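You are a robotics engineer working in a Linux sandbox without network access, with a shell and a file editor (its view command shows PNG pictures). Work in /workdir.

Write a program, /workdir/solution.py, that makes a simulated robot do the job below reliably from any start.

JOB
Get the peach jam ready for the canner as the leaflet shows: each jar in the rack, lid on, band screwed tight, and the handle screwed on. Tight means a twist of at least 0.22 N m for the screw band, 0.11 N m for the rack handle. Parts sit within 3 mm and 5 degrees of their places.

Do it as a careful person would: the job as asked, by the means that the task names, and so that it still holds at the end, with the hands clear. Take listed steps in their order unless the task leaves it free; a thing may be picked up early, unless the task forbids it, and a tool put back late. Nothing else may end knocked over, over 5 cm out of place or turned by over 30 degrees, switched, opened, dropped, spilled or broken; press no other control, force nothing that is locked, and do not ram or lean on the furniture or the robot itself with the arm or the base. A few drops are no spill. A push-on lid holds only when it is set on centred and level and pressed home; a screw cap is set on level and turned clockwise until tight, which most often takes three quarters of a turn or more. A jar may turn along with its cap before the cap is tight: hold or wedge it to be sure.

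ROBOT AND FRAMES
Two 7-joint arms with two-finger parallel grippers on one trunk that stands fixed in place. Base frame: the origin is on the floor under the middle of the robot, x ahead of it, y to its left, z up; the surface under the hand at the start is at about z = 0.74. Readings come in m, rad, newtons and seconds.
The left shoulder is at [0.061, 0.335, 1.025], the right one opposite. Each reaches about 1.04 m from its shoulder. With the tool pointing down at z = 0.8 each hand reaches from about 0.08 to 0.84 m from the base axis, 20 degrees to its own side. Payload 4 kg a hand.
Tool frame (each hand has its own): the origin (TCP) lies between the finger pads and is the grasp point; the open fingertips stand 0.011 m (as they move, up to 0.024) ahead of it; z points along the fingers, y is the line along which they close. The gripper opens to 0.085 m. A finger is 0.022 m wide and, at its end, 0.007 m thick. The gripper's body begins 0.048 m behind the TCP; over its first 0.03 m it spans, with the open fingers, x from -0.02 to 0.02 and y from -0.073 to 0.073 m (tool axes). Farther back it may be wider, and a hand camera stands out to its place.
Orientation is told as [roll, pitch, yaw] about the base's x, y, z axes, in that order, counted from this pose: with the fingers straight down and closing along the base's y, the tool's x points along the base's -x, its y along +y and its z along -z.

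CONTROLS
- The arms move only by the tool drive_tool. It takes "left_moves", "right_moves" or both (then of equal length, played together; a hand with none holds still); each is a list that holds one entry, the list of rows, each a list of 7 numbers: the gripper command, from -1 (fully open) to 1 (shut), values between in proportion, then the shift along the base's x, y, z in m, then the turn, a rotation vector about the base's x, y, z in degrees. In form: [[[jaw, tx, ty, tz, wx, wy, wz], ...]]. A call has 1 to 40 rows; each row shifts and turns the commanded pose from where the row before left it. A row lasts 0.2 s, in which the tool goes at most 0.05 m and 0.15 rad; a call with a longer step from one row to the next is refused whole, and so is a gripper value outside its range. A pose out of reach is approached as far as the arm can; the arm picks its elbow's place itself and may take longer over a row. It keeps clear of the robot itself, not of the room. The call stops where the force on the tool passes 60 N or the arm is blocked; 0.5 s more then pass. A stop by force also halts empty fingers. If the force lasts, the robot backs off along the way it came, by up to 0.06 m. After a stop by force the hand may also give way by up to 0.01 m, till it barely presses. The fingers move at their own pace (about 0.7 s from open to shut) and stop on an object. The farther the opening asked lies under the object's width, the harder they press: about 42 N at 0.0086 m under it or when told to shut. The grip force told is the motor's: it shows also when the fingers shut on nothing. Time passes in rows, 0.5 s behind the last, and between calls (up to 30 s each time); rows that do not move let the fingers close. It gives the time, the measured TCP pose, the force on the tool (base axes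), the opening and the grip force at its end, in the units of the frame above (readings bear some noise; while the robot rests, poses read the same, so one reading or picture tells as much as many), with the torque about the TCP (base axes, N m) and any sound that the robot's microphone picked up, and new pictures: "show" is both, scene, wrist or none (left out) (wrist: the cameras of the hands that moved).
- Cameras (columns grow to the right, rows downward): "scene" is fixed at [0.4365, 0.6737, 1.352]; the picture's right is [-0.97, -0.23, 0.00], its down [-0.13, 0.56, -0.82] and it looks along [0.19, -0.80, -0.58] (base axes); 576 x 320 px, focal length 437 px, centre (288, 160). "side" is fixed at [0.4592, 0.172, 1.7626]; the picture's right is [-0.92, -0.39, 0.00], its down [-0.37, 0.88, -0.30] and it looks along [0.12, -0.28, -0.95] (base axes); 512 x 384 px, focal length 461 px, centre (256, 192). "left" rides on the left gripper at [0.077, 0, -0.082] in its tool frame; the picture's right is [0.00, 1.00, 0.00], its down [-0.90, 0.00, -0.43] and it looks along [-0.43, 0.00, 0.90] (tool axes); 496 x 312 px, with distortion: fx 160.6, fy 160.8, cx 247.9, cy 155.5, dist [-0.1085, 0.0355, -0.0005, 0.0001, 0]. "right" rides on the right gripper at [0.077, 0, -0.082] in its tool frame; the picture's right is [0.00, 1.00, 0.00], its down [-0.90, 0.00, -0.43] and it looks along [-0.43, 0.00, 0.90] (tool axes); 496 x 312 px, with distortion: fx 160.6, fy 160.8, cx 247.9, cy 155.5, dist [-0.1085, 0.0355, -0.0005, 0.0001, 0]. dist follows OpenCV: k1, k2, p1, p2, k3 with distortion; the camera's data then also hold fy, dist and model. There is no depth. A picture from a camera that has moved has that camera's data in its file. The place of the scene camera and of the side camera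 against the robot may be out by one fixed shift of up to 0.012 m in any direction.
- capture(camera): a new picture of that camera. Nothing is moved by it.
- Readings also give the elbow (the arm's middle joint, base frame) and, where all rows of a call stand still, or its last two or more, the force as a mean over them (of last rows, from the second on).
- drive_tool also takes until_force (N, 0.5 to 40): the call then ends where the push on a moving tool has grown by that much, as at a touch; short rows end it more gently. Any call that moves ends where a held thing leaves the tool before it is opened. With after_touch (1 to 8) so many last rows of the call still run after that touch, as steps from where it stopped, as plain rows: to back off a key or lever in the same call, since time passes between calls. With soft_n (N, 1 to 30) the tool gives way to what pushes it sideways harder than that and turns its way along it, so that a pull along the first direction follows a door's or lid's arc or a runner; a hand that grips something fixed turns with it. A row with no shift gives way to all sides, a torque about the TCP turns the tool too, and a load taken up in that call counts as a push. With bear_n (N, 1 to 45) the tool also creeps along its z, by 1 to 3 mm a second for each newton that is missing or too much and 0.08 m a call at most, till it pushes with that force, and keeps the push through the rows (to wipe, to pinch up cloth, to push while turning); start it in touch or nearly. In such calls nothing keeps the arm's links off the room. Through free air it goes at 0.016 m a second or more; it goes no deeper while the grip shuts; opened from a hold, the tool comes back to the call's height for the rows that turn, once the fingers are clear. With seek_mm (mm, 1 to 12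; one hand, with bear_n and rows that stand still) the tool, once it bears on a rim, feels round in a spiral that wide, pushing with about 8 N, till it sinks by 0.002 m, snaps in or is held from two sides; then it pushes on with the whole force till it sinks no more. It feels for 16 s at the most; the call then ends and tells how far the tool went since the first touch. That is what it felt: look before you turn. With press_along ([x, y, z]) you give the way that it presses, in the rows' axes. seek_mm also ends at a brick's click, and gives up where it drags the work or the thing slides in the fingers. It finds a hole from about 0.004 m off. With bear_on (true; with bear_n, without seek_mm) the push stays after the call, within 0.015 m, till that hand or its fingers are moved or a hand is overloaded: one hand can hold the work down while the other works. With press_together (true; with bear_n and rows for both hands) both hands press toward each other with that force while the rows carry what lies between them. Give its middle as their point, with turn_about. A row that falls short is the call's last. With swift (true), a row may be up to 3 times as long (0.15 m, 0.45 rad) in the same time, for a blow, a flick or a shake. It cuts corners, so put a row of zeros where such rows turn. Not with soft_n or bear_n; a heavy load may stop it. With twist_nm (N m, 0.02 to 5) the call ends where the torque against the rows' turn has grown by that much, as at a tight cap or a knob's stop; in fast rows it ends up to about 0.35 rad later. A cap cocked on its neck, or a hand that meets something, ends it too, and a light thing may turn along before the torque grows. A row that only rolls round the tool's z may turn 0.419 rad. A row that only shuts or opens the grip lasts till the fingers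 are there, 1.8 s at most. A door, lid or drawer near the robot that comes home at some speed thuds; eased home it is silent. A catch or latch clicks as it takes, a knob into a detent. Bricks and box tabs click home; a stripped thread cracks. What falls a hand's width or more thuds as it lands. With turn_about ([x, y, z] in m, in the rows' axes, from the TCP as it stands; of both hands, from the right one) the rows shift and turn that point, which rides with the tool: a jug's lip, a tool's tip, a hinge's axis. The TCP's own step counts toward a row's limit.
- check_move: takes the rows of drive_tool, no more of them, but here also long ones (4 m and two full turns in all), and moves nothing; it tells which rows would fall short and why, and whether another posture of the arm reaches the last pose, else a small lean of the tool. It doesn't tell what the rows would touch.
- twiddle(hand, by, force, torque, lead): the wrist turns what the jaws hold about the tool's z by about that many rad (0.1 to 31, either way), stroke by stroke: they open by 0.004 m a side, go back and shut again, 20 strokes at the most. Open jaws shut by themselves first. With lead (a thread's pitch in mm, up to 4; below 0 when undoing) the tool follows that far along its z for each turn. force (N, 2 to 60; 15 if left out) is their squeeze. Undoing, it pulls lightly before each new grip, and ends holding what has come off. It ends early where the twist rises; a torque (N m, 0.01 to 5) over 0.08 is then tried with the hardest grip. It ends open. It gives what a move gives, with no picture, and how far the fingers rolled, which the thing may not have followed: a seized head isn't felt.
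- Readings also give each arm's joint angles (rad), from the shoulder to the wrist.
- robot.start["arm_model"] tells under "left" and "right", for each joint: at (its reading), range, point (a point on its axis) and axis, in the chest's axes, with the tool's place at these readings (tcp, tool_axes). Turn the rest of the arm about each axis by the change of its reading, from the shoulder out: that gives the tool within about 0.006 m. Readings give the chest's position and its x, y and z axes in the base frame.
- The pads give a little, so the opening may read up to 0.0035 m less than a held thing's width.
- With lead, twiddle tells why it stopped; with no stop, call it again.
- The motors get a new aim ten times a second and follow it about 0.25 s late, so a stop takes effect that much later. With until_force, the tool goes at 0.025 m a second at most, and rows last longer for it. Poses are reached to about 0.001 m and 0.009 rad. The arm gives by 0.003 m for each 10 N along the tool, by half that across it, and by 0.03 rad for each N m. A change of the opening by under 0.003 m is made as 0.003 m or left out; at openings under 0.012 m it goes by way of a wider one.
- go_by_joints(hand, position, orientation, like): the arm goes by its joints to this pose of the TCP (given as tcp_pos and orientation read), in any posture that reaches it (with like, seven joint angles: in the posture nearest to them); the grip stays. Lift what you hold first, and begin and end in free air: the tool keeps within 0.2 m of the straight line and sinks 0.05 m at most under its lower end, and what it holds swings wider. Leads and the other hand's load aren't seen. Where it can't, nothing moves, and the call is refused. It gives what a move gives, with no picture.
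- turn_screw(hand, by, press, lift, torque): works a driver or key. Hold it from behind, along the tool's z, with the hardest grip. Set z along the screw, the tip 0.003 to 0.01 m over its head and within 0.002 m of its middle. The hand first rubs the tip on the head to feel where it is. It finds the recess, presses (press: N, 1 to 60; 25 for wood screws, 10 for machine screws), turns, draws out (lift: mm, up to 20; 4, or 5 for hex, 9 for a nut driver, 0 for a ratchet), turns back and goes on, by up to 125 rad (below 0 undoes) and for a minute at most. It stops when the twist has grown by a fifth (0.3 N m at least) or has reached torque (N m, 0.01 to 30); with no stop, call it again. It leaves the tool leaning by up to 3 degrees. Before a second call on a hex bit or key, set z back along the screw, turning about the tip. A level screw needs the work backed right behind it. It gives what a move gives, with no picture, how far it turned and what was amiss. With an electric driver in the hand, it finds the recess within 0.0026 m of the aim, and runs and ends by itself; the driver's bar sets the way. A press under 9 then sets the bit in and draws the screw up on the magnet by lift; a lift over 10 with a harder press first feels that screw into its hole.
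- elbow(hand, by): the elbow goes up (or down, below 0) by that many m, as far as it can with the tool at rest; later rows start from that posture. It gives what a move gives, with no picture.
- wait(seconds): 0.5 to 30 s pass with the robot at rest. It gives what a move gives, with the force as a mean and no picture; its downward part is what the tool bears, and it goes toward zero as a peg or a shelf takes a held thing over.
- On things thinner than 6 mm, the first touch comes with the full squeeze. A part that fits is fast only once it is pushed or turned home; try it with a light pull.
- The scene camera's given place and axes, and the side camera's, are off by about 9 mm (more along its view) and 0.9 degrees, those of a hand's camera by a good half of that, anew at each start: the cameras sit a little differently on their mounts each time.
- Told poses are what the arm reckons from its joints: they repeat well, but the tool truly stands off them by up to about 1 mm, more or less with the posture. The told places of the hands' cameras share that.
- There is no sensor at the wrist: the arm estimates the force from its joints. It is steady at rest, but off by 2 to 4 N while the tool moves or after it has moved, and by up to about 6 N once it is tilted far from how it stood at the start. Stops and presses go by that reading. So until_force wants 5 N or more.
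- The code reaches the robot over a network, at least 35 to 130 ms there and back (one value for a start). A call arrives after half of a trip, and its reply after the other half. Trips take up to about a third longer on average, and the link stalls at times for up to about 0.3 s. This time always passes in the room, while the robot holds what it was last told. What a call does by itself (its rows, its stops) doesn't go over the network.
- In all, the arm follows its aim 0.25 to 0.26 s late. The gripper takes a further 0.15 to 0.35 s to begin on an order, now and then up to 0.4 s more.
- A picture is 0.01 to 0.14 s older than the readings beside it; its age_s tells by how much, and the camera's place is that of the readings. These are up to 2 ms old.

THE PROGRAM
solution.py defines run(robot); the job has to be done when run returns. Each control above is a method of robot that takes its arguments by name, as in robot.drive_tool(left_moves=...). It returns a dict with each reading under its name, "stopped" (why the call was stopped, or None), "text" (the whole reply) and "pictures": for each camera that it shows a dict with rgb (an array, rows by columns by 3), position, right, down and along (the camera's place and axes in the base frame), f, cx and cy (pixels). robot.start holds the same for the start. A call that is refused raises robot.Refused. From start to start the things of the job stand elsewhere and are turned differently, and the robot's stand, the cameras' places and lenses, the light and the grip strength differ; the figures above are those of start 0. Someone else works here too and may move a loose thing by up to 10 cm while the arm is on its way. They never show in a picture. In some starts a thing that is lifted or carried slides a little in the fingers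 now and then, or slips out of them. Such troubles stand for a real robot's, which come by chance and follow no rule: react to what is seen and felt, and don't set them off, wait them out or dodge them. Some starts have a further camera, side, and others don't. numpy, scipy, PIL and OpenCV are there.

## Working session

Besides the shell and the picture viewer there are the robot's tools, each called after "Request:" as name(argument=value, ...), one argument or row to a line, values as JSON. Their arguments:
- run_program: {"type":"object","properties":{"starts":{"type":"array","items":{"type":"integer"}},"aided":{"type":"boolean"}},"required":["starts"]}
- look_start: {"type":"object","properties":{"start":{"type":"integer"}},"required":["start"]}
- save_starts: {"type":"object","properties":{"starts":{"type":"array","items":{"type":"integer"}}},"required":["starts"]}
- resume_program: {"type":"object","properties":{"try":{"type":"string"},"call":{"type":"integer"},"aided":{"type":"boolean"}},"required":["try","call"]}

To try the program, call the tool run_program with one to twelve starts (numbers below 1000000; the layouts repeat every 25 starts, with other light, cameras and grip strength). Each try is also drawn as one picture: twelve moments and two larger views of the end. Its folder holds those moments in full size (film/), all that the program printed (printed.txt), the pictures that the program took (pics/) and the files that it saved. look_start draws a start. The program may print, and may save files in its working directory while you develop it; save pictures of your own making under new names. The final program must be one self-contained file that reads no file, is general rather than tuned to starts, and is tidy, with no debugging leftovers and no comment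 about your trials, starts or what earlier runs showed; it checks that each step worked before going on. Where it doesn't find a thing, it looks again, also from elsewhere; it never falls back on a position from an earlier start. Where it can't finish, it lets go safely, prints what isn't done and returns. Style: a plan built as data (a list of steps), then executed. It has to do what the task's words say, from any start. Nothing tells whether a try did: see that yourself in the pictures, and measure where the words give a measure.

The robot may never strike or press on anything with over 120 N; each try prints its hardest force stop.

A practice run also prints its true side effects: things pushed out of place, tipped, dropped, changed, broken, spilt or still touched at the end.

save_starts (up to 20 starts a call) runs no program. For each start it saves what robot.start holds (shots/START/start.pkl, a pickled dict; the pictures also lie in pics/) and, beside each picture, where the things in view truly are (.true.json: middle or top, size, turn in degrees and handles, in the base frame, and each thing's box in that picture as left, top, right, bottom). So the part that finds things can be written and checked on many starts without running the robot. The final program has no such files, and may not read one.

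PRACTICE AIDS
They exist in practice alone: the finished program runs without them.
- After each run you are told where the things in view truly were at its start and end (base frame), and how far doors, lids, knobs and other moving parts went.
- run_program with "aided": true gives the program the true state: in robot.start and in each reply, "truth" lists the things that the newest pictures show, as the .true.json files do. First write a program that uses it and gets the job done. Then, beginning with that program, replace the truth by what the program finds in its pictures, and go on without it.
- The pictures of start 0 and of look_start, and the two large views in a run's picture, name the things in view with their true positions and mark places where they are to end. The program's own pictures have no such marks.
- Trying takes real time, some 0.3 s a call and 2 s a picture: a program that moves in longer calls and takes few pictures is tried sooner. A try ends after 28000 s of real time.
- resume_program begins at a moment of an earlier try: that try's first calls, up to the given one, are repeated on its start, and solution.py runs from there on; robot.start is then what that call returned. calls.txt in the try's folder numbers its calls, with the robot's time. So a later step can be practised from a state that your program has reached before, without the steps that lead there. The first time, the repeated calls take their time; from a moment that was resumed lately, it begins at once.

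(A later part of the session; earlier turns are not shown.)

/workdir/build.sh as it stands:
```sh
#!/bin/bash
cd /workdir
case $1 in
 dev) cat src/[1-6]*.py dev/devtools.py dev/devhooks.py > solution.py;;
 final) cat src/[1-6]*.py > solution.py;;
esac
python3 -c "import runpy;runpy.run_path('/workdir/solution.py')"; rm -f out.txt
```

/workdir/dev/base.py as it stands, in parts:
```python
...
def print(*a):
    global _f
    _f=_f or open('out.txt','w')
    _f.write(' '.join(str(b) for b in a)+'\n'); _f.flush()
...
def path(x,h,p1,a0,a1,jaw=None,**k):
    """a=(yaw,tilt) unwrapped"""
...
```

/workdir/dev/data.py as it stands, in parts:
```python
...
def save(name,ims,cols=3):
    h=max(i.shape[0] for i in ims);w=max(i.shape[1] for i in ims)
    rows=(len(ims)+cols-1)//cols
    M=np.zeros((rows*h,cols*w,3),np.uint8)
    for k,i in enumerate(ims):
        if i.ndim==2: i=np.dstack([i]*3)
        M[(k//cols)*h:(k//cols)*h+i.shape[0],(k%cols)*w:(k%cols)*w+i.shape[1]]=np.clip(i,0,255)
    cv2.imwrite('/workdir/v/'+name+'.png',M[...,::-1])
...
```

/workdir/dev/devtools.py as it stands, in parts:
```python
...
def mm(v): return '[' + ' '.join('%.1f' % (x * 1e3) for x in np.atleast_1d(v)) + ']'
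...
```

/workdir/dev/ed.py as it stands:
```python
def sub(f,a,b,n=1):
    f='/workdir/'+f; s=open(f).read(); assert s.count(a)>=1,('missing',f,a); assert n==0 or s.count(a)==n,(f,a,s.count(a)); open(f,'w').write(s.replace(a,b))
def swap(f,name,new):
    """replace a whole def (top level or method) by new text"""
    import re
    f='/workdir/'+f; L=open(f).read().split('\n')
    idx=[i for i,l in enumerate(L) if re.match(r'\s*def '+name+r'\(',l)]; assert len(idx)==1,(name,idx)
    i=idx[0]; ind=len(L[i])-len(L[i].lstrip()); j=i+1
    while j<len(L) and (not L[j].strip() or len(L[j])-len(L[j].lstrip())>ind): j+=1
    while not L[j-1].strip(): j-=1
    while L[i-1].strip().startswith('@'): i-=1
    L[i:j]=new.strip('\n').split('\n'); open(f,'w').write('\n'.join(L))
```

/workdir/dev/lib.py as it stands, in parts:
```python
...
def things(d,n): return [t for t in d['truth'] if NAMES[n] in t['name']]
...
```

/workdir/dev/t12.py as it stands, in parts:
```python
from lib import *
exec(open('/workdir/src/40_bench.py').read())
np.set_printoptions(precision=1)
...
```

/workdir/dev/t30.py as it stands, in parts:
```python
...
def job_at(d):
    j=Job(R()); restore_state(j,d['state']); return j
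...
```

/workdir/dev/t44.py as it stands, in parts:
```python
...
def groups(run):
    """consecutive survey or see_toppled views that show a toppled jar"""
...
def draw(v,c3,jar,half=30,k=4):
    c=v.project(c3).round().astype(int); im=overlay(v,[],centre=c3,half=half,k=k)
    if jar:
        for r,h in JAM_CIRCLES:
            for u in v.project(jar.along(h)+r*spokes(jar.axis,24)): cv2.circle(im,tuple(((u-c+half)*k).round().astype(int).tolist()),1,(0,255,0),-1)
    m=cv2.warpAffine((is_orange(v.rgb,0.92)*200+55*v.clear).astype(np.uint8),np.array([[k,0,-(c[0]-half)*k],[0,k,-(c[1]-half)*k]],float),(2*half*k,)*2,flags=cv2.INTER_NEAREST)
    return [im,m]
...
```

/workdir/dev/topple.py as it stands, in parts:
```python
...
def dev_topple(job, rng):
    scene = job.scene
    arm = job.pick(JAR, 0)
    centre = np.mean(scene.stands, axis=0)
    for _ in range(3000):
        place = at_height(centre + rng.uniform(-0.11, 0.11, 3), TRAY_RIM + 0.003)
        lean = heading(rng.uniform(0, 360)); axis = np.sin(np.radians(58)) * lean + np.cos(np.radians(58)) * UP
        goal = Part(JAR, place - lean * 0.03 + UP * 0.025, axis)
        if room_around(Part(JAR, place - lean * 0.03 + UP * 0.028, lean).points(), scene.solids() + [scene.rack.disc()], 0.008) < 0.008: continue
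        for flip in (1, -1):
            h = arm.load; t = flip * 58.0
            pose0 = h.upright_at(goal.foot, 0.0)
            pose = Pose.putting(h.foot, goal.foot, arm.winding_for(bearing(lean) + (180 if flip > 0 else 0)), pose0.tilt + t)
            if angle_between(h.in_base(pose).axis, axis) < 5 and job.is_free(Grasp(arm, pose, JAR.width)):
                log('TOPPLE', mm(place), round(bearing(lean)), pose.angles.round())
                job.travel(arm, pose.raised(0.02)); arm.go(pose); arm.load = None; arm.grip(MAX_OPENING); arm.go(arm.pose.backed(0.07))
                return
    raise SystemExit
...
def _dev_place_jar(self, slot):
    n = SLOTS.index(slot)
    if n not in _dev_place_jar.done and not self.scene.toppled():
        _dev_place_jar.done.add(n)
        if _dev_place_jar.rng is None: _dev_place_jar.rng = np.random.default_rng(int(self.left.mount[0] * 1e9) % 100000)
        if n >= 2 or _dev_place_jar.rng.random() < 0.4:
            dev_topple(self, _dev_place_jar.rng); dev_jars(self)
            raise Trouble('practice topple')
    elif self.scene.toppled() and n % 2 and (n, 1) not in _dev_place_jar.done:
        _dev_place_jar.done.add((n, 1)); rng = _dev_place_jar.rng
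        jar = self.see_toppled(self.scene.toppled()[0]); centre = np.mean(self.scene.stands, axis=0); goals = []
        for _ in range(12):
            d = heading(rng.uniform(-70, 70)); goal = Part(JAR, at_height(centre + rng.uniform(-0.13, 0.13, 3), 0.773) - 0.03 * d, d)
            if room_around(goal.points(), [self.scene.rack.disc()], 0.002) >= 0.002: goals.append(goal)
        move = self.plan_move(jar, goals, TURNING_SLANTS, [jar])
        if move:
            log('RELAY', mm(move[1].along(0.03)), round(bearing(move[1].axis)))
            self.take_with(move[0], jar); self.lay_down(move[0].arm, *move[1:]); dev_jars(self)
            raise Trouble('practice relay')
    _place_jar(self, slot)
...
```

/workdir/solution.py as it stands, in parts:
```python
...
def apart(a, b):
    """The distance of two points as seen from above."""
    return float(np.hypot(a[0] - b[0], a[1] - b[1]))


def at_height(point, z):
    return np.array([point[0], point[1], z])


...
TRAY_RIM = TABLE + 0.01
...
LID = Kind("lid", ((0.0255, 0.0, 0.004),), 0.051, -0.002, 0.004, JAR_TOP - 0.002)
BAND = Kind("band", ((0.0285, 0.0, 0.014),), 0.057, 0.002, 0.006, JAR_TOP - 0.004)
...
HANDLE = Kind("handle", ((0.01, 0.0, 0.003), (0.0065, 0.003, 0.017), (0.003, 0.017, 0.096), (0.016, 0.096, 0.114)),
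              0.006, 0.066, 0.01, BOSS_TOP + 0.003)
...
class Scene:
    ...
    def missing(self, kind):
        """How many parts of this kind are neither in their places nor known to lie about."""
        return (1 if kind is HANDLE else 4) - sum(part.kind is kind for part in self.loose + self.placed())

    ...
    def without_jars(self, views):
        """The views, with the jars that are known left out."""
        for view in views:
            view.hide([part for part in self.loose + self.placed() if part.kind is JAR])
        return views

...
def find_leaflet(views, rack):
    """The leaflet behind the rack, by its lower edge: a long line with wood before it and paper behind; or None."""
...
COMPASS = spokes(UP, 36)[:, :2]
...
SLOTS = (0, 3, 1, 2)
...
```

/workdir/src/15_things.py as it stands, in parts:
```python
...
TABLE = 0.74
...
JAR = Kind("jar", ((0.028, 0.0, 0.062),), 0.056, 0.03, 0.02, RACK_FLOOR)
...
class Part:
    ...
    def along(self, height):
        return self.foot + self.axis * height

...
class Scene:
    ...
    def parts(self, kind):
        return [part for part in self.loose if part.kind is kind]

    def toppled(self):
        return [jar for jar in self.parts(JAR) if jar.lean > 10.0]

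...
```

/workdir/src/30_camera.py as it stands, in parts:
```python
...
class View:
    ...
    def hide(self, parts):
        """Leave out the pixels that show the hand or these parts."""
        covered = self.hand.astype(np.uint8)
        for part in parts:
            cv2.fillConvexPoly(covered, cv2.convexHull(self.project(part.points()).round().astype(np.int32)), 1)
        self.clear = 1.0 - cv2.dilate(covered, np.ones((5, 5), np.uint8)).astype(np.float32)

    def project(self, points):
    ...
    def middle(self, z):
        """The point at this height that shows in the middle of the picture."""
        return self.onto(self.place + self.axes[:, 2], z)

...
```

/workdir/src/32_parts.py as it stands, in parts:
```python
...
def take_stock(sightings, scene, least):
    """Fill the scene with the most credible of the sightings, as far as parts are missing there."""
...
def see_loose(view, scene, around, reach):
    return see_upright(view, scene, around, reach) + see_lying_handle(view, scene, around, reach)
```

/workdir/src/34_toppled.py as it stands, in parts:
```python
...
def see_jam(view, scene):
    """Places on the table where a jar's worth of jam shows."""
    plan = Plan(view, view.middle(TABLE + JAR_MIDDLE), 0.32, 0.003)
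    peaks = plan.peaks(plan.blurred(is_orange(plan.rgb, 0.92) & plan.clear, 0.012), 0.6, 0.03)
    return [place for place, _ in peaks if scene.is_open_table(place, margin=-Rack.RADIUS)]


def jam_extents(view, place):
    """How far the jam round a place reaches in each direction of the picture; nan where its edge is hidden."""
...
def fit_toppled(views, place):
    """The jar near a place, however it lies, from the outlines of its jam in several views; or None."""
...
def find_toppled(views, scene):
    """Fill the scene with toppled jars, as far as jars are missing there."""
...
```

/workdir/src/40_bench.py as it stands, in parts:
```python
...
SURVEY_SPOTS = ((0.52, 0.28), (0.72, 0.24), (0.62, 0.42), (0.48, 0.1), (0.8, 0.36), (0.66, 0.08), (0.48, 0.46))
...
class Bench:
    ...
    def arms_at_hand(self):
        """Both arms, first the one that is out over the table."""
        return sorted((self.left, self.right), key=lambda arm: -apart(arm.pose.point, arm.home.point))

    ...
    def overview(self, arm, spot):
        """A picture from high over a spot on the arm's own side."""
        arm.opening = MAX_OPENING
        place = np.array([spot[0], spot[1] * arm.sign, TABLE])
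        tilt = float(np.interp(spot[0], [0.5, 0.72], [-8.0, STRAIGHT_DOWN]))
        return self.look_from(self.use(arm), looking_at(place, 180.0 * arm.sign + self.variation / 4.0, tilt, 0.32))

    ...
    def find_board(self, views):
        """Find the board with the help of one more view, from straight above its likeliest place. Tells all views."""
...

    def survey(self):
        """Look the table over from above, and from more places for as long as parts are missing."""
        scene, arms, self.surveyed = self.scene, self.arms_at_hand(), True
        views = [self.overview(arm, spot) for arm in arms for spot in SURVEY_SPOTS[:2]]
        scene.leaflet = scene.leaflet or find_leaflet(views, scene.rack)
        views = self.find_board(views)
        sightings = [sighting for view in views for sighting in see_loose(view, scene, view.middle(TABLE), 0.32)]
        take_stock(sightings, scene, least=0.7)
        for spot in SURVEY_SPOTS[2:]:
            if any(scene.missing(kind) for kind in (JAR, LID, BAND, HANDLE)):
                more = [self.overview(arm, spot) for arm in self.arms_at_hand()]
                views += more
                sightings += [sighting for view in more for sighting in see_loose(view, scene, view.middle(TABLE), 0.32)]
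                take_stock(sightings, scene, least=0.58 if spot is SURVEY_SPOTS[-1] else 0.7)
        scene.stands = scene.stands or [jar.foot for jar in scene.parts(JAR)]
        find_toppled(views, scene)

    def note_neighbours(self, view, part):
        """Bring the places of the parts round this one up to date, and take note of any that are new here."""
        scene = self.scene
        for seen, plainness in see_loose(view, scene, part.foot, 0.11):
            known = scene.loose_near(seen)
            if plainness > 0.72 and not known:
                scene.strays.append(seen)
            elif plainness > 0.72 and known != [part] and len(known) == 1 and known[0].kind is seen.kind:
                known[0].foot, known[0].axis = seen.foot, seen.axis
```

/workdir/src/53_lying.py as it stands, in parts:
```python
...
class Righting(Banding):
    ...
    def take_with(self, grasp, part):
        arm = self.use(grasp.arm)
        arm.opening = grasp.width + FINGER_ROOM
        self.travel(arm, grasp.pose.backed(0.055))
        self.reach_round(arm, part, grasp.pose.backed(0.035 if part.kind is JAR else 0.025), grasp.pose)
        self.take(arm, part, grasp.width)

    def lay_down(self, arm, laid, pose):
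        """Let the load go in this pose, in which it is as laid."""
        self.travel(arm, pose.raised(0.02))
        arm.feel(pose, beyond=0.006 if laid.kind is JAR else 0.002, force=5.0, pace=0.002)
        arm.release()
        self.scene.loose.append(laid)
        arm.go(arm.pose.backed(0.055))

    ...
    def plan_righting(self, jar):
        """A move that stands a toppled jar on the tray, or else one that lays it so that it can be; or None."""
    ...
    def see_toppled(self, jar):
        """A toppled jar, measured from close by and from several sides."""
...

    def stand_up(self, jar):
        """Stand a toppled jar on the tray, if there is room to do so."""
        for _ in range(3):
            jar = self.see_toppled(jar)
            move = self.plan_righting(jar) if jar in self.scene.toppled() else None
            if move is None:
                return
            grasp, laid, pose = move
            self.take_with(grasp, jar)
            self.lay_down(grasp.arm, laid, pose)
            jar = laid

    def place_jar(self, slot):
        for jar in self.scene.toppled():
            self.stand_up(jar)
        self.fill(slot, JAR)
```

```bash
cd /workdir && python3 - <<'EOF'
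import sys
sys.path.insert(0,'dev')
from ed import sub, swap
swap('src/53_lying.py','stand_up','''
    def stand_up(self, jar):
        """Stand a toppled jar on the tray, if there is room to do so."""
        for _ in range(3):
            jar = self.see_toppled(jar)
            move = self.plan_righting(jar)
            if move is None:
                return
            grasp, laid, pose = move
            self.take_with(grasp, jar)
            self.lay_down(grasp.arm, laid, pose)
            if laid not in self.scene.toppled():
                return
            jar = laid
''')
EOF
cd dev; cat > t48.py <<'EOF'
from t44 import *
import sys
for run in sys.argv[1:]:
    done=set()
    for k,G,t,others in groups(run):
        if k!='survey' or G[0]['i'] in done: continue
        done.add(G[0]['i']); V=[mk(d) for d in G]; sc=job_at(G[0]).scene
        S=[s for v in V for s in see_loose(v,sc,v.middle(TABLE),0.32)]
        take_stock(S,sc,0.58); up=[(mm(p.foot[:2]),max(pl for q,pl in S if q is p).__round__(2)) for p in sc.parts(JAR)]
        t0=time.time(); find_toppled(V,sc)
        T={tuple(t['centre']):t['tilt'] for d in G for t in things(d,'jar') if 'tray' not in t['name'] and t['centre'][2]>0.7 and t['centre'][2]!=0.78}
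        print(run[4:],G[0]['i'],len(G),'true',[(c[:2],x) for c,x in T.items()],'up',up,'top',[(mm(p.along(0.031)[:2]),round(p.lean)) for p in sc.parts(JAR) if p.lean>0],'%.0fs'%(time.time()-t0))
EOF
python3 t48.py 037_start153 037_start164
```

```text
start153 28 15 true [((0.6, 0.395), 0), ((0.6, 0.305), 0), ((0.501, 0.302), 90)] up [('[600.3 304.5]', 0.88), ('[600.4 394.9]', 0.84)] top [('[500.7 301.5]', 92)] 1s
start153 55 15 true [((0.674, 0.309), 83), ((0.501, 0.302), 90)] up [] top [('[501.0 301.3]', 91), ('[674.9 308.4]', 85)] 2s
start153 73 15 true [((0.674, 0.309), 83), ((0.501, 0.302), 90)] up [] top [('[500.4 301.1]', 92), ('[674.6 308.4]', 84)] 3s
start153 109 15 true [((0.501, 0.302), 90)] up [] top [('[500.7 300.9]', 92)] 1s
start153 127 15 true [((0.501, 0.302), 90)] up [('[504.4 298.8]', 0.59)] top [] 0s
start153 147 15 true [((0.501, 0.302), 90)] up [] top [('[500.3 301.5]', 94)] 1s
start153 165 15 true [((0.501, 0.302), 90)] up [('[506.8 329.8]', 0.62)] top [] 0s
start153 185 15 true [((0.501, 0.302), 90)] up [] top [('[499.5 301.3]', 91)] 1s
start153 203 15 true [((0.501, 0.302), 90)] up [('[504.1 298.4]', 0.59)] top [] 0s
start153 223 15 true [((0.501, 0.302), 90)] up [] top [('[500.7 301.1]', 91)] 1s
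start164 36 15 true [((0.769, 0.455), 90), ((0.7, 0.305), 0)] up [('[699.6 304.3]', 0.92)] top [('[768.9 454.3]', 94)] 1s
start164 73 15 true [((0.675, 0.412), 90)] up [] top [('[675.6 411.2]', 94)] 1s
start164 91 15 true [((0.675, 0.412), 90)] up [] top [('[675.5 410.9]', 95)] 1s
start164 109 15 true [((0.675, 0.412), 90)] up [] top [('[675.6 411.5]', 94)] 1s
start164 127 15 true [((0.675, 0.412), 90)] up [] top [('[675.4 410.9]', 92)] 1s
start164 150 15 true [((0.675, 0.412), 90)] up [] top [('[675.5 411.3]', 95)] 1s
start164 168 15 true [((0.675, 0.412), 90)] up [] top [('[675.5 410.9]', 92)] 1s
start164 186 15 true [((0.675, 0.412), 90)] up [] top [('[675.7 411.0]', 95)] 1s
```

```bash
cd /workdir && python3 - <<'EOF'
import sys
sys.path.insert(0,'dev')
from ed import sub, swap
swap('src/40_bench.py','survey','''
    def survey(self):
        """Look the table over from above, and from more places for as long as parts are missing."""
        scene, arms, self.surveyed = self.scene, self.arms_at_hand(), True
        views = [self.overview(arm, spot) for arm in arms for spot in SURVEY_SPOTS[:2]]
        scene.leaflet = scene.leaflet or find_leaflet(views, scene.rack)
        views = self.find_board(views)
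        sightings = [sighting for view in views for sighting in see_loose(view, scene, view.middle(TABLE), 0.32)]
        for spot in SURVEY_SPOTS[2:]:
            take_stock(sightings, scene, least=0.7)
            if not any(scene.missing(kind) for kind in (JAR, LID, BAND, HANDLE)):
                return
            for arm in self.arms_at_hand():
                views.append(self.overview(arm, spot))
                sightings += see_loose(views[-1], scene, views[-1].middle(TABLE), 0.32)
        take_stock(sightings + see_toppled_jars(views, scene), scene, least=0.58)
''')
swap('src/34_toppled.py','find_toppled','''
def see_toppled_jars(views, scene):
    """The jars that show in these views besides the known ones, each with how plainly it shows."""
    places = []
    for view in scene.without_jars(views) if scene.missing(JAR) else ():
        places += [place for place in see_jam(view, scene) if all(apart(place, other) > 0.02 for other in places)]
    return [(jar, 0.7) for jar in (fit_toppled(views, place) for place in places) if jar]
''')
sub('src/53_lying.py','''        for jar in self.scene.toppled():
            self.stand_up(jar)
''','''        scene = self.scene
        scene.stands = scene.stands or [jar.foot for jar in scene.parts(JAR)]
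        for jar in scene.toppled():
            self.stand_up(jar)
''')
f='dev/topple.py'
sub(f,"    n = SLOTS.index(slot)\n","    n = SLOTS.index(slot); self.scene.stands = self.scene.stands or [jar.foot for jar in self.scene.parts(JAR)]\n")
sub(f,"place = at_height(centre + rng.uniform(-0.11, 0.11, 3), TRAY_RIM + 0.003)","place = at_height(centre + rng.uniform(-0.07, 0.07, 3) + [0.02, 0, 0], TRAY_RIM + 0.001)")
sub(f,"if n not in _dev_place_jar.done and not self.scene.toppled():","if n not in _dev_place_jar.done and not self.scene.toppled() and self.scene.parts(JAR):")
EOF
cd dev; sed -i 's/take_stock(S,sc,0.58); up=.*/take_stock(S,sc,0.7); up=[]/; s/find_toppled(V,sc)/take_stock(S+see_toppled_jars(V,sc),sc,0.58); up=[mm(p.foot[:2]) for p in sc.parts(JAR) if p.lean==0]/' t48.py; python3 t48.py 037_start153 035_start162| cut -c1-170; cd ..; ./build.sh dev && cat dev/topple.py >> solution.py
```

```text
start153 28 15 true [((0.6, 0.395), 0), ((0.6, 0.305), 0), ((0.501, 0.302), 90)] up ['[600.3 304.5]', '[600.4 394.9]'] top [('[500.7 301.5]', 92)] 6s
start153 55 15 true [((0.674, 0.309), 83), ((0.501, 0.302), 90)] up [] top [('[501.0 301.3]', 91), ('[674.9 308.4]', 85)] 9s
start153 73 15 true [((0.674, 0.309), 83), ((0.501, 0.302), 90)] up [] top [('[674.6 308.4]', 84), ('[500.4 301.1]', 92)] 12s
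start153 109 15 true [((0.501, 0.302), 90)] up [] top [('[500.7 300.9]', 92)] 7s
start153 127 15 true [((0.501, 0.302), 90)] up [] top [('[500.4 301.1]', 91)] 7s
start153 147 15 true [((0.501, 0.302), 90)] up [] top [('[500.3 301.5]', 94)] 7s
start153 165 15 true [((0.501, 0.302), 90)] up [] top [('[500.2 300.9]', 88)] 5s
start153 185 15 true [((0.501, 0.302), 90)] up [] top [('[499.5 301.3]', 91)] 6s
start153 203 15 true [((0.501, 0.302), 90)] up [] top [('[500.6 301.0]', 92)] 11s
start153 223 15 true [((0.501, 0.302), 90)] up [] top [('[500.7 301.1]', 91)] 8s
start162 52 15 true [((0.688, 0.281), 81)] up [] top [('[688.7 282.8]', 81)] 8s
start162 70 15 true [((0.688, 0.281), 81)] up [] top [('[688.5 283.1]', 83)] 7s
start162 88 15 true [((0.688, 0.281), 81)] up [] top [('[688.9 283.0]', 80)] 8s
start162 106 15 true [((0.688, 0.281), 81)] up [] top [('[688.5 283.1]', 84)] 7s
start162 124 15 true [((0.688, 0.281), 81)] up [] top [('[688.8 282.6]', 81)] 9s
start162 142 15 true [((0.688, 0.281), 81)] up [] top [('[688.6 282.8]', 83)] 7s
```

Request:
run_program(
  starts=[187,178,189,180],
  aided=true,
)

```text
start 187: the program ran to its end; ended at 1242 s after 658 calls; force stops 0; side effects: none; picture: runs/038_start187/film.png
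truly, at the start (base frame, m): small canning rack middle [0.646, -0.017, 0.757], turned -87.0 degrees; little peach jam jar middle [0.65, 0.245, 0.775], turned -90.0 degrees; flat canning lid middle [0.537, -0.222, 0.763], turned -90.0 degrees; little peach jam jar middle [0.65, 0.155, 0.775], turned -90.0 degrees; flat canning lid middle [0.537, -0.3, 0.763], turned -90.0 degrees; little peach jam jar middle [0.56, 0.245, 0.775], turned -90.0 degrees; flat canning lid middle [0.615, -0.222, 0.763], turned -90.0 degrees; little peach jam jar middle [0.56, 0.155, 0.775], turned -90.0 degrees; flat canning lid middle [0.615, -0.3, 0.763], turned -90.0 degrees; screw band middle [0.526, -0.484, 0.747], turned 79.0 degrees; screw band middle [0.782, -0.342, 0.747], turned 24.0 degrees; screw band middle [0.693, -0.222, 0.755], turned -90.0 degrees; screw band middle [0.693, -0.3, 0.755], turned -90.0 degrees; rack handle middle [0.602, -0.406, 0.761], turned -104.0 degrees; blue enamel jar tray middle [0.605, 0.2, 0.745], turned -90.0 degrees; lid drying board middle [0.615, -0.3, 0.753], turned -90.0 degrees
truly, at the end (base frame, m): small canning rack middle [0.631, -0.016, 0.757], turned -86.0 degrees; little peach jam jar middle [0.587, 0.023, 0.78], turned -44.0 degrees; flat canning lid middle [0.537, -0.222, 0.763], turned -90.0 degrees; little peach jam jar middle [0.592, -0.061, 0.78], turned 3.0 degrees; flat canning lid middle [0.537, -0.3, 0.763], turned -90.0 degrees; little peach jam jar middle [0.67, 0.029, 0.78], turned -179.0 degrees; flat canning lid middle [0.615, -0.222, 0.763], turned -90.0 degrees; little peach jam jar middle [0.676, -0.054, 0.78], turned 9.0 degrees; flat canning lid middle [0.615, -0.3, 0.763], turned -90.0 degrees; screw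 band middle [0.526, -0.484, 0.747], turned 79.0 degrees; screw band middle [0.782, -0.342, 0.747], turned 24.0 degrees; screw band middle [0.693, -0.222, 0.755], turned -90.0 degrees; screw band middle [0.693, -0.3, 0.755], turned -90.0 degrees; rack handle middle [0.602, -0.406, 0.761], turned -104.0 degrees; water bottle middle [0.6, 0.66, 0.906], turned 90.0 degrees; pill dish middle [0.32, 0.68, 0.81], turned 0.0 degrees
Trouble in 'set the far left jar in the rack': practice topple.
Trouble in 'set the far right jar in the rack': practice topple.
Trouble in 'set the far right jar in the rack': practice relay.
Trouble in 'set the near left jar in the rack': practice topple.
Trouble in 'set the near right jar in the rack': practice topple.
Trouble in 'set the near right jar in the rack': practice relay.
The jars are ready for the canner.

start 178: the program ran to its end; ended at 1501 s after 755 calls; force stops 0; side effects: none; picture: runs/038_start178/film.png
truly, at the start (base frame, m): small canning rack middle [0.593, 0.116, 0.757], turned -97.0 degrees; little peach jam jar middle [0.6, 0.395, 0.775], turned -90.0 degrees; flat canning lid middle [0.487, -0.072, 0.763], turned -90.0 degrees; little peach jam jar middle [0.6, 0.305, 0.775], turned -90.0 degrees; flat canning lid middle [0.487, -0.15, 0.763], turned -90.0 degrees; little peach jam jar middle [0.51, 0.395, 0.775], turned -90.0 degrees; flat canning lid middle [0.565, -0.072, 0.763], turned -90.0 degrees; little peach jam jar middle [0.51, 0.305, 0.775], turned -90.0 degrees; flat canning lid middle [0.565, -0.15, 0.763], turned -90.0 degrees; screw band middle [0.397, -0.208, 0.747], turned 10.0 degrees; screw band middle [0.581, -0.242, 0.755], turned -101.0 degrees; screw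 band middle [0.643, -0.072, 0.755], turned -90.0 degrees; screw band middle [0.643, -0.15, 0.755], turned -90.0 degrees; rack handle middle [0.723, -0.236, 0.753], turned -30.0 degrees; lid drying board middle [0.565, -0.15, 0.753], turned -90.0 degrees; blue enamel jar tray middle [0.555, 0.35, 0.745], turned -90.0 degrees
truly, at the end (base frame, m): small canning rack middle [0.593, 0.116, 0.757], turned -97.0 degrees; little peach jam jar middle [0.602, 0.304, 0.775], turned -33.0 degrees; flat canning lid middle [0.487, -0.072, 0.763], turned -90.0 degrees; little peach jam jar middle [0.557, 0.163, 0.78], turned 43.0 degrees; flat canning lid middle [0.487, -0.15, 0.763], turned -90.0 degrees; little peach jam jar middle [0.629, 0.068, 0.78], turned -90.0 degrees; flat canning lid middle [0.565, -0.072, 0.763], turned -90.0 degrees; little peach jam jar middle [0.64, 0.152, 0.78], turned 4.0 degrees; flat canning lid middle [0.565, -0.15, 0.763], turned -90.0 degrees; screw band middle [0.397, -0.208, 0.747], turned 10.0 degrees; screw band middle [0.581, -0.242, 0.755], turned -101.0 degrees; screw band middle [0.643, -0.072, 0.755], turned -90.0 degrees; screw band middle [0.643, -0.15, 0.755], turned -90.0 degrees; rack handle middle [0.723, -0.236, 0.753], turned -30.0 degrees; blue enamel jar tray middle [0.555, 0.35, 0.745], turned -90.0 degrees; small yellow t-shirt middle [0.814, 0.54, 0.773], its own corners (two of the hem, then the upper outer ends) [[0.812, 0.472, 0.742], [0.812, 0.529, 0.741], [0.905, 0.57, 0.741], [0.73, 0.482, 0.745]], the middle of its top edge [0.817, 0.633, 0.742], 21% lying open
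Trouble in 'set the far left jar in the rack': practice topple.
Trouble in 'set the near left jar in the rack': practice topple.
Trouble in 'set the near right jar in the rack': practice topple.
Trouble in 'set the near right jar in the rack': practice relay.
Trouble in 'set the near right jar in the rack': the jar is not where it was.
Trouble in 'set the near right jar in the rack': the jar is not where it was.
Trouble in 'set the near right jar in the rack': the jar is not where it was.
Trouble in 'set the near right jar in the rack': the toppled jar is not where it was.
Trouble in 'set the near right jar in the rack': the jar is not where it was.
Trouble in 'set the near right jar in the rack': the jar is not where it was.
Not done: set the near right jar in the rack.

start 189: the program ran to its end; ended at 841 s after 488 calls; force stops 0; side effects: none; picture: runs/038_start189/film.png
truly, at the start (base frame, m): small canning rack middle [0.697, 0.127, 0.757], turned -86.0 degrees; little peach jam jar middle [0.7, 0.395, 0.775], turned -90.0 degrees; flat canning lid middle [0.587, -0.072, 0.763], turned -90.0 degrees; little peach jam jar middle [0.7, 0.305, 0.775], turned -90.0 degrees; flat canning lid middle [0.587, -0.15, 0.763], turned -90.0 degrees; little peach jam jar middle [0.61, 0.395, 0.775], turned -90.0 degrees; flat canning lid middle [0.665, -0.072, 0.763], turned -90.0 degrees; little peach jam jar middle [0.61, 0.305, 0.775], turned -90.0 degrees; flat canning lid middle [0.665, -0.15, 0.763], turned -90.0 degrees; screw band middle [0.505, -0.243, 0.747], turned 86.0 degrees; screw band middle [0.665, -0.228, 0.755], turned -90.0 degrees; screw band middle [0.743, -0.072, 0.755], turned -90.0 degrees; screw band middle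 [0.747, -0.16, 0.755], turned -157.0 degrees; rack handle middle [0.82, -0.249, 0.753], turned -9.0 degrees; lid drying board middle [0.665, -0.15, 0.753], turned -90.0 degrees; blue enamel jar tray middle [0.655, 0.35, 0.745], turned -90.0 degrees
truly, at the end (base frame, m): small canning rack middle [0.663, 0.128, 0.757], turned -82.0 degrees; little peach jam jar middle [0.627, 0.082, 0.78], turned -64.0 degrees; flat canning lid middle [0.587, -0.072, 0.763], turned -90.0 degrees; little peach jam jar middle [0.616, 0.164, 0.78], turned -9.0 degrees; flat canning lid middle [0.587, -0.15, 0.763], turned -90.0 degrees; little peach jam jar middle [0.7, 0.175, 0.78], turned -91.0 degrees; flat canning lid middle [0.665, -0.072, 0.763], turned -90.0 degrees; little peach jam jar middle [0.711, 0.092, 0.78], turned 8.0 degrees; flat canning lid middle [0.665, -0.15, 0.763], turned -90.0 degrees; screw band middle [0.505, -0.243, 0.747], turned 86.0 degrees; screw band middle [0.665, -0.228, 0.755], turned -90.0 degrees; screw band middle [0.743, -0.072, 0.755], turned -90.0 degrees; screw band middle [0.747, -0.16, 0.755], turned -157.0 degrees; rack handle middle [0.82, -0.249, 0.753], turned -9.0 degrees; blue enamel jar tray middle [0.655, 0.35, 0.745], turned -90.0 degrees; lid drying board middle [0.665, -0.15, 0.753], turned -90.0 degrees
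Trouble in 'set the far left jar in the rack': practice topple.
Trouble in 'set the near left jar in the rack': practice topple.
Trouble in 'set the near right jar in the rack': practice topple.
Trouble in 'set the near right jar in the rack': practice relay.
The jars are ready for the canner.

start 180: the program ran to its end; ended at 1567 s after 798 calls; force stops 0; side effects: none; picture: runs/038_start180/film.png
truly, at the start (base frame, m): small canning rack middle [0.599, -0.017, 0.757], turned -91.0 degrees; little peach jam jar middle [0.591, 0.249, 0.775], turned -88.0 degrees; flat canning lid middle [0.487, -0.222, 0.763], turned -90.0 degrees; little peach jam jar middle [0.594, 0.159, 0.775], turned -88.0 degrees; flat canning lid middle [0.487, -0.3, 0.763], turned -90.0 degrees; little peach jam jar middle [0.5, 0.246, 0.775], turned -88.0 degrees; flat canning lid middle [0.565, -0.222, 0.763], turned -90.0 degrees; little peach jam jar middle [0.503, 0.155, 0.775], turned -88.0 degrees; flat canning lid middle [0.565, -0.3, 0.763], turned -90.0 degrees; screw band middle [0.448, -0.475, 0.747], turned 1.0 degrees; screw band middle [0.565, -0.378, 0.755], turned -90.0 degrees; screw band middle [0.643, -0.222, 0.755], turned -90.0 degrees; screw band middle [0.643, -0.3, 0.755], turned -90.0 degrees; rack handle middle [0.71, -0.364, 0.757], turned 18.0 degrees; lid drying board middle [0.565, -0.3, 0.753], turned -90.0 degrees; blue enamel jar tray middle [0.547, 0.202, 0.745], turned -88.0 degrees
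truly, at the end (base frame, m): small canning rack middle [0.599, -0.017, 0.757], turned -91.0 degrees; little peach jam jar middle [0.559, 0.025, 0.78], turned 151.0 degrees; flat canning lid middle [0.487, -0.222, 0.763], turned -90.0 degrees; little peach jam jar middle [0.594, 0.25, 0.775], turned -11.0 degrees; flat canning lid middle [0.487, -0.3, 0.763], turned -90.0 degrees; little peach jam jar middle [0.643, 0.024, 0.78], turned -88.0 degrees; flat canning lid middle [0.565, -0.222, 0.763], turned -90.0 degrees; little peach jam jar middle [0.641, -0.059, 0.78], turned -129.0 degrees; flat canning lid middle [0.565, -0.3, 0.763], turned -90.0 degrees; screw band middle [0.448, -0.475, 0.747], turned 1.0 degrees; screw band middle [0.565, -0.378, 0.755], turned -90.0 degrees; screw band middle [0.643, -0.222, 0.755], turned -90.0 degrees; screw band middle [0.643, -0.3, 0.755], turned -90.0 degrees; rack handle middle [0.71, -0.364, 0.757], turned 18.0 degrees; lid drying board middle [0.565, -0.3, 0.753], turned -90.0 degrees; blue enamel jar tray middle [0.547, 0.203, 0.745], turned -88.0 degrees
Trouble in 'set the far right jar in the rack': practice topple.
Trouble in 'set the far right jar in the rack': practice relay.
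Trouble in 'set the near left jar in the rack': practice topple.
Trouble in 'set the near right jar in the rack': practice topple.
Trouble in 'set the near right jar in the rack': practice relay.
Trouble in 'set the near right jar in the rack': the jar is not where it was.
Trouble in 'set the near right jar in the rack': the jar is not where it was.
Trouble in 'set the near right jar in the rack': the jar is not where it was.
Trouble in 'set the near right jar in the rack': the toppled jar is not where it was.
Trouble in 'set the near right jar in the rack': the jar is not where it was.
Trouble in 'set the near right jar in the rack': the jar is not where it was.
Not done: set the near right jar in the rack.
```

```bash
cd /workdir && cat > dev/tb.sh <<'EOF'
for r in runs/$1*; do echo "#### $r"; awk '/^== /{n=$2} n>=7' $r/out.txt | grep -E "TOPPLE|RELAY|JARS|TROUBLE|see_toppled|plan_righting|lay_down|missing \[[1-9]|!" | grep -v "practice" | sed -E 's/ [bhl]\[.*//; s/\[\(.(fill|place_jar).*//; s/board .* missing/missing/; s/^ +//; s/ F \[.*//' | cut -c1-130; done
EOF
bash dev/tb.sh 038
```

```text
#### runs/038_start178
TOPPLE [516.0 296.8 751.0] -110 [70. 58.  0.]
JARS [([0.6, 0.395, 0.775], 0), ([0.6, 0.305, 0.775], 0), ([0.51, 0.395, 0.775], 0), ([0.512, 0.285, 0.773], 88)]
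see_toppled [512.2 283.9 773.0] az -109 lean 82 err [0.2 -1.1 0.0] tilt 88 was az 70 lean 92
plan_righting left [251. -42.   0.] -> [508.7 305.9 744.0] lean 0 [80. 40.  0.]
feel lay_down short [2.5] left [80. 40. -0.]
TOPPLE [520.0 357.5 751.0] -129 [51. 58.  0.]
JARS [([0.6, 0.395, 0.775], 0), ([0.513, 0.334, 0.772], 90)]
see_toppled [512.7 333.1 771.7] az -128 lean 86 err [-0.3 -0.9 -0.3] tilt 90 was az -122 lean 80
plan_righting left [232. -46.   0.] -> [600.8 305.2 744.0] lean 0 [50. 40. -0.]
feel lay_down short [2.0] left [50. 40. -0.]
TOPPLE [583.6 355.8 751.0] 106 [286.  58.   0.]
JARS [([0.584, 0.391, 0.772], 90)]
see_toppled [583.7 392.1 771.3] az 105 lean 86 err [-0.3 1.1 -0.7] tilt 90 was az 104 lean 90
RELAY [622.3 250.1 773.0] -57
feel lay_down short [4.0] left [303.   0.   0.]
JARS [([0.624, 0.238, 0.773], 110)]
see_toppled [621.4 241.8 773.6] az 122 lean 61 err [-2.6 3.8 0.6] tilt 110 was az -56 lean 108
plan_righting left [122. -21.   0.] -> [600.8 305.2 744.0] lean 0 [50. 40.  0.]
feel lay_down short [7.0] left [50. 40. -0.]
TROUBLE call 426 the jar is not where it was 
TROUBLE call 479 the jar is not where it was 
see_toppled [597.5 302.5 788.5] az 20 lean 7 err [-0.5 0.5 13.5] tilt 180 was az -84 lean 17
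plan_righting left [180. -37.   2.] -> [600.8 305.2 744.0] lean 0 [180. -43.   0.]
feel lay_down short [15.4] left [180. -43.   0.]
TROUBLE call 550 the jar is not where it was 
TROUBLE call 606 the toppled jar is not where it was 
see_toppled [603.2 305.0 788.1] az 13 lean 7 err [0.2 -0.0 13.1] tilt 180 was az -63 lean 12
plan_righting left [180. -37.   2.] -> [600.8 305.2 744.0] lean 0 [180. -43.  -0.]
feel lay_down short [16.5] left [180. -43.   0.]
TROUBLE call 678 the jar is not where it was 
see_toppled [604.0 304.5 788.7] az 15 lean 7 err [-0.0 0.5 13.7] tilt 180 was az -55 lean 13
plan_righting left [180. -37.   2.] -> [600.8 305.2 744.0] lean 0 [180. -43.  -0.]
feel lay_down short [15.4] left [180. -43.   0.]
TROUBLE call 751 the jar is not where it was 
#### runs/038_start180
TOPPLE [496.9 260.7 751.0] 102 [282.  58.   0.]
JARS [([0.591, 0.249, 0.775], 0), ([0.594, 0.159, 0.775], 0), ([0.498, 0.272, 0.773], 88)]
see_toppled [497.4 272.8 773.7] az 101 lean 87 err [-0.6 0.8 0.7] tilt 88 was az 102 lean 90
RELAY [424.5 307.1 773.0] -38
feel lay_down short [1.5] left [322. -15.   0.]
JARS [([0.591, 0.249, 0.775], 0), ([0.594, 0.159, 0.775], 0), ([0.426, 0.309, 0.771], 83)]
see_toppled [425.6 308.2 772.6] az -37 lean 81 err [-0.4 -0.8 1.6] tilt 83 was az -32 lean 92
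plan_righting left [143.  41.  -0.] -> [502.6 155.2 744.0] lean 0 [130. -40.   0.]
feel lay_down short [2.8] left [130. -40.   0.]
TOPPLE [541.9 236.7 751.0] 130 [310.  58.   0.]
JARS [([0.534, 0.263, 0.771], 90), ([0.594, 0.159, 0.775], 0)]
see_toppled [532.8 263.1 771.0] az 132 lean 88 err [-1.2 0.1 0.0] tilt 90 was az 133 lean 93
plan_righting left [132. -48.   0.] -> [590.4 249.1 744.0] lean 0 [230.  40.   0.]
feel lay_down short [1.7] left [230.  40.  -0.]
TOPPLE [609.9 183.5 751.0] 136 [316.  58.   0.]
JARS [([0.588, 0.207, 0.772], 90)]
see_toppled [587.4 207.3 771.1] az 128 lean 88 err [-0.6 0.3 -0.9] tilt 90 was az 130 lean 90
RELAY [460.5 259.9 773.0] 62
feel lay_down short [3.6] left [62. -0. -0.]
JARS [([0.618, 0.19, 0.772], 90)]
see_toppled [616.4 184.4 772.6] az -108 lean 77 err [-1.6 -5.6 0.6] tilt 90 was az 72 lean 91
plan_righting left [252. -37.   0.] -> [590.4 249.1 744.0] lean 0 [250.  40.   0.]
feel lay_down short [9.8] left [250.  40.   0.]
TROUBLE call 522 the jar is not where it was 
TROUBLE call 563 the jar is not where it was 
TROUBLE call 615 the jar is not where it was 
TROUBLE call 676 the toppled jar is not where it was 
see_toppled [592.1 253.2 786.9] az 37 lean 8 err [-0.9 0.2 11.9] tilt 180 was az -11 lean 17
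plan_righting left [180. -37.   5.] -> [590.4 249.1 744.0] lean 0 [180. -43.   0.]
feel lay_down short [15.3] left [180. -43.   0.]
TROUBLE call 753 the jar is not where it was 
TROUBLE call 794 the jar is not where it was 
#### runs/038_start187
TOPPLE [562.8 234.7 751.0] 112 [292.  58.   0.]
JARS [([0.65, 0.245, 0.775], 0), ([0.65, 0.155, 0.775], 0), ([0.546, 0.245, 0.772], 90), ([0.56, 0.155, 0.775], 0)]
see_toppled [545.9 245.5 773.2] az 113 lean 85 err [-0.1 0.5 1.2] tilt 90 was az 113 lean 84
plan_righting left [113. -45.   0.] -> [559.4 244.7 744.0] lean 0 [280.  40.   0.]
feel lay_down short [2.9] left [280.  41.   0.]
TOPPLE [565.8 159.6 751.0] 117 [297.  58.   0.]
JARS [([0.65, 0.245, 0.775], 0), ([0.65, 0.155, 0.775], 0), ([0.572, 0.177, 0.772], 90)]
see_toppled [572.5 177.2 772.7] az 115 lean 89 err [0.5 0.2 0.7] tilt 90 was az 114 lean 91
RELAY [514.7 84.6 773.0] -13
feel lay_down short [-3.2] left [167.  -0.  -0.]
JARS [([0.65, 0.245, 0.775], 0), ([0.65, 0.155, 0.775], 0), ([0.514, 0.083, 0.768], 90)]
see_toppled [514.5 81.3 769.5] az -12 lean 91 err [0.5 -1.7 1.5] tilt 90 was az -16 lean 92
plan_righting left [168.  16.   0.] -> [589.6 153.8 772.0] lean 90 [ 0. 15.  0.]
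feel lay_down short [2.3] left [ 0. 16.  0.]
see_toppled [560.2 150.9 772.2] az -179 lean 87 err [0.2 -1.1 0.2] tilt 90 was az 180 lean 90
plan_righting left [181. -47.   0.] -> [559.6 153.8 744.0] lean 0 [280.  40.   0.]
feel lay_down short [1.9] left [280.  41.   0.]
TOPPLE [568.4 265.7 751.0] 67 [247.  58.   0.]
JARS [([0.591, 0.27, 0.773], 87), ([0.65, 0.155, 0.775], 0)]
see_toppled [591.9 270.0 773.0] az 56 lean 88 err [0.9 0.0 -0.0] tilt 87 was az 56 lean 87
plan_righting left [236.  38.   0.] -> [650.9 245.0 744.0] lean 0 [170. -50.  -0.]
feel lay_down short [1.2] left [170. -50.  -0.]
TOPPLE [621.1 225.3 751.0] 115 [295.  58.   0.]
JARS [([0.601, 0.249, 0.772], 90)]
see_toppled [600.8 249.0 772.5] az 115 lean 88 err [-0.2 0.0 0.5] tilt 90 was az 115 lean 88
RELAY [655.6 236.7 773.0] 56
feel lay_down short [0.8] left [56. -0.  0.]
JARS [([0.67, 0.226, 0.771], 90)]
see_toppled [671.3 225.5 772.0] az 57 lean 90 err [1.3 -0.5 1.0] tilt 90 was az 57 lean 85
plan_righting left [237.  30.   0.] -> [650.9 245.0 744.0] lean 0 [240. -60.   0.]
feel lay_down short [-0.5] left [240. -60.  -0.]
#### runs/038_start189
TOPPLE [609.4 291.5 751.0] 114 [294.  58.   0.]
JARS [([0.7, 0.395, 0.775], 0), ([0.7, 0.305, 0.775], 0), ([0.61, 0.395, 0.775], 0), ([0.589, 0.3, 0.772], 90)]
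see_toppled [587.9 300.2 773.6] az 115 lean 87 err [-1.1 0.2 1.6] tilt 90 was az 115 lean 92
plan_righting left [295.  27.   0.] -> [610.4 305.4 744.0] lean 0 [240. -60.  -0.]
feel lay_down short [1.4] left [240. -60.   0.]
TOPPLE [705.5 290.4 751.0] -148 [212. -58.   0.]
JARS [([0.7, 0.395, 0.775], 0), ([0.68, 0.298, 0.771], 90)]
see_toppled [679.5 297.7 771.8] az -162 lean 88 err [-0.5 -0.3 0.8] tilt 90 was az -162 lean 97
plan_righting left [198. -48.  -0.] -> [610.4 305.4 744.0] lean 0 [250.  40.  -0.]
feel lay_down short [0.9] left [250.  40.   0.]
TOPPLE [674.0 419.9 751.0] 163 [163. -58.   0.]
JARS [([0.652, 0.408, 0.772], 90)]
see_toppled [652.0 408.4 772.7] az -168 lean 88 err [0.0 0.4 0.7] tilt 90 was az -168 lean 91
RELAY [761.1 278.6 773.0] 40
feel lay_down short [5.5] left [40. -0.  0.]
JARS [([0.773, 0.279, 0.771], 105)]
see_toppled [774.0 279.1 771.9] az 42 lean 105 err [1.0 0.1 0.9] tilt 105 was az 41 lean 101
plan_righting left [ 45.  -1. -10.] -> [640.4 305.4 772.0] lean 90 [180.  15.   0.]
feel lay_down short [1.9] left [180.  15.  -0.]
see_toppled [606.9 305.0 771.9] az 179 lean 85 err [-1.1 -0.0 0.9] tilt 90 was az 180 lean 90
plan_righting left [179. -45.   0.] -> [610.4 305.4 744.0] lean 0 [240.  40.  -0.]
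feel lay_down short [3.3] left [240.  40.   0.]
```

```bash
cd /workdir/dev; python3 t47.py 038_start178 038_start180 038_start187 038_start189 | grep -v "] 180 " | sed 's/start//; s/spots//' | cut -c1-125 | grep " c "; cat > t49.py <<'EOF'
from t44 import *
ims=[]
for run,x in (('038_start178',0.624),('038_start180',0.618)):
    for k,G,t,others in groups(run):
        if k=='close' and t['centre'][0]==x:
            V=[mk(d) for d in G]; c=np.array(t['centre'])
            for v in V: v.hide(others)
            jar=fit_toppled(V,c); row=[]
            for v in V:
                im=draw(v,c,None,half=40,k=3)[0]; cc=v.project(c).round().astype(int); e=jam_extents(v,c)
                for n,ee in zip(COMPASS,e):
                    if np.isfinite(ee):
                        p=cc+n*(ee-cc@n); tt=np.array([-n[1],n[0]])*20
                        cv2.line(im,tuple(((p-tt-cc+40)*3).astype(int).tolist()),tuple(((p+tt-cc+40)*3).astype(int).tolist()),(0,255,0),1)
                ims.append(im); row.append(draw(v,c,jar,half=40,k=3)[0])
            ims+=row
save('a',ims,5)
EOF
python3 t49.py
```

```text
178 c [0.512 0.285 0.773] 88  5/5 n 180 err [0.5 -0.1 -0.3] az -109 lean 82 med 0.64 other x1.31 0.9s 
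178 c [0.513 0.334 0.772] 90  5/6 n 180 err [0.3 -0.1 -0.2] az -128 lean 86 med 0.61 other x1.23 1.0s 
178 c [0.584 0.391 0.772] 90  5/8 n 180 err [-0.1 0.1 -0.7] az 105 lean 85 med 0.59 other x1.19 0.8s 
178 c [0.624 0.238 0.773] 110  5/8 n 180 err [-2.1 2.9 0.6] az 122 lean 62 med 0.77 other x1.51 1.0s 
180 c [0.498 0.272 0.773] 88  5/7 n 180 err [-0.5 -0.2 0.7] az 101 lean 87 med 0.78 other x1.16 0.7s 
180 c [0.426 0.309 0.771] 83  5/6 n 180 err [-1.0 -0.2 2.0] az -37 lean 81 med 0.46 other x2.20 0.8s 
180 c [0.534 0.263 0.771] 90  5/8 n 180 err [-0.5 -0.6 0.0] az 132 lean 88 med 0.58 other x1.29 0.9s 
180 c [0.588 0.207 0.772] 90  5/5 n 180 err [-0.1 -0.5 -0.7] az 128 lean 88 med 0.60 other x1.29 0.9s 
180 c [0.618 0.19  0.772] 90  5/6 n 180 err [-0.4 -1.2 -0.2] az 72 lean 88 med 0.75 other x1.00 0.8s 
187 c [0.546 0.245 0.772] 90  5/7 n 179 err [0.3 -0.4 1.3] az 113 lean 85 med 0.41 other x1.55 0.7s 
187 c [0.572 0.177 0.772] 90  5/5 n 180 err [0.9 -0.7 0.7] az 115 lean 88 med 0.38 other x1.47 0.7s 
187 c [0.514 0.083 0.768] 90  5/5 n 180 err [-0.5 -1.4 1.4] az -12 lean 92 med 0.38 other x1.68 0.8s 
187 c [0.56  0.152 0.772] 90  5/5 n 180 err [1.2 -1.1 0.2] az -179 lean 87 med 0.43 other x1.91 0.8s 
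187 c [0.591 0.27  0.773] 87  5/8 n 180 err [0.4 -0.8 -0.1] az 56 lean 87 med 0.39 other x1.62 0.9s 
187 c [0.601 0.249 0.772] 90  5/8 n 180 err [0.2 -0.9 0.5] az 115 lean 88 med 0.41 other x1.68 0.7s 
187 c [0.67  0.226 0.771] 90  5/6 n 180 err [0.7 -1.3 1.0] az 57 lean 90 med 0.48 other x1.57 0.7s 
189 c [0.589 0.3   0.772] 90  5/6 n 180 err [-0.7 -0.7 1.6] az 115 lean 87 med 0.41 other x1.59 0.7s 
189 c [0.68  0.298 0.771] 90  5/5 n 180 err [0.4 0.0 0.7] az -162 lean 88 med 0.53 other x1.59 0.7s 
189 c [0.652 0.408 0.772] 90  5/6 n 180 err [1.1 0.7 0.5] az -168 lean 88 med 0.53 other x1.48 0.6s 
189 c [0.773 0.279 0.771] 105  5/6 n 180 err [0.4 -0.5 1.2] az 42 lean 105 med 0.46 other x1.58 0.7s 
189 c [0.608 0.305 0.771] 90  5/6 n 180 err [-0.1 -0.0 0.8] az 179 lean 86 med 0.52 other x1.62 0.9s 
```

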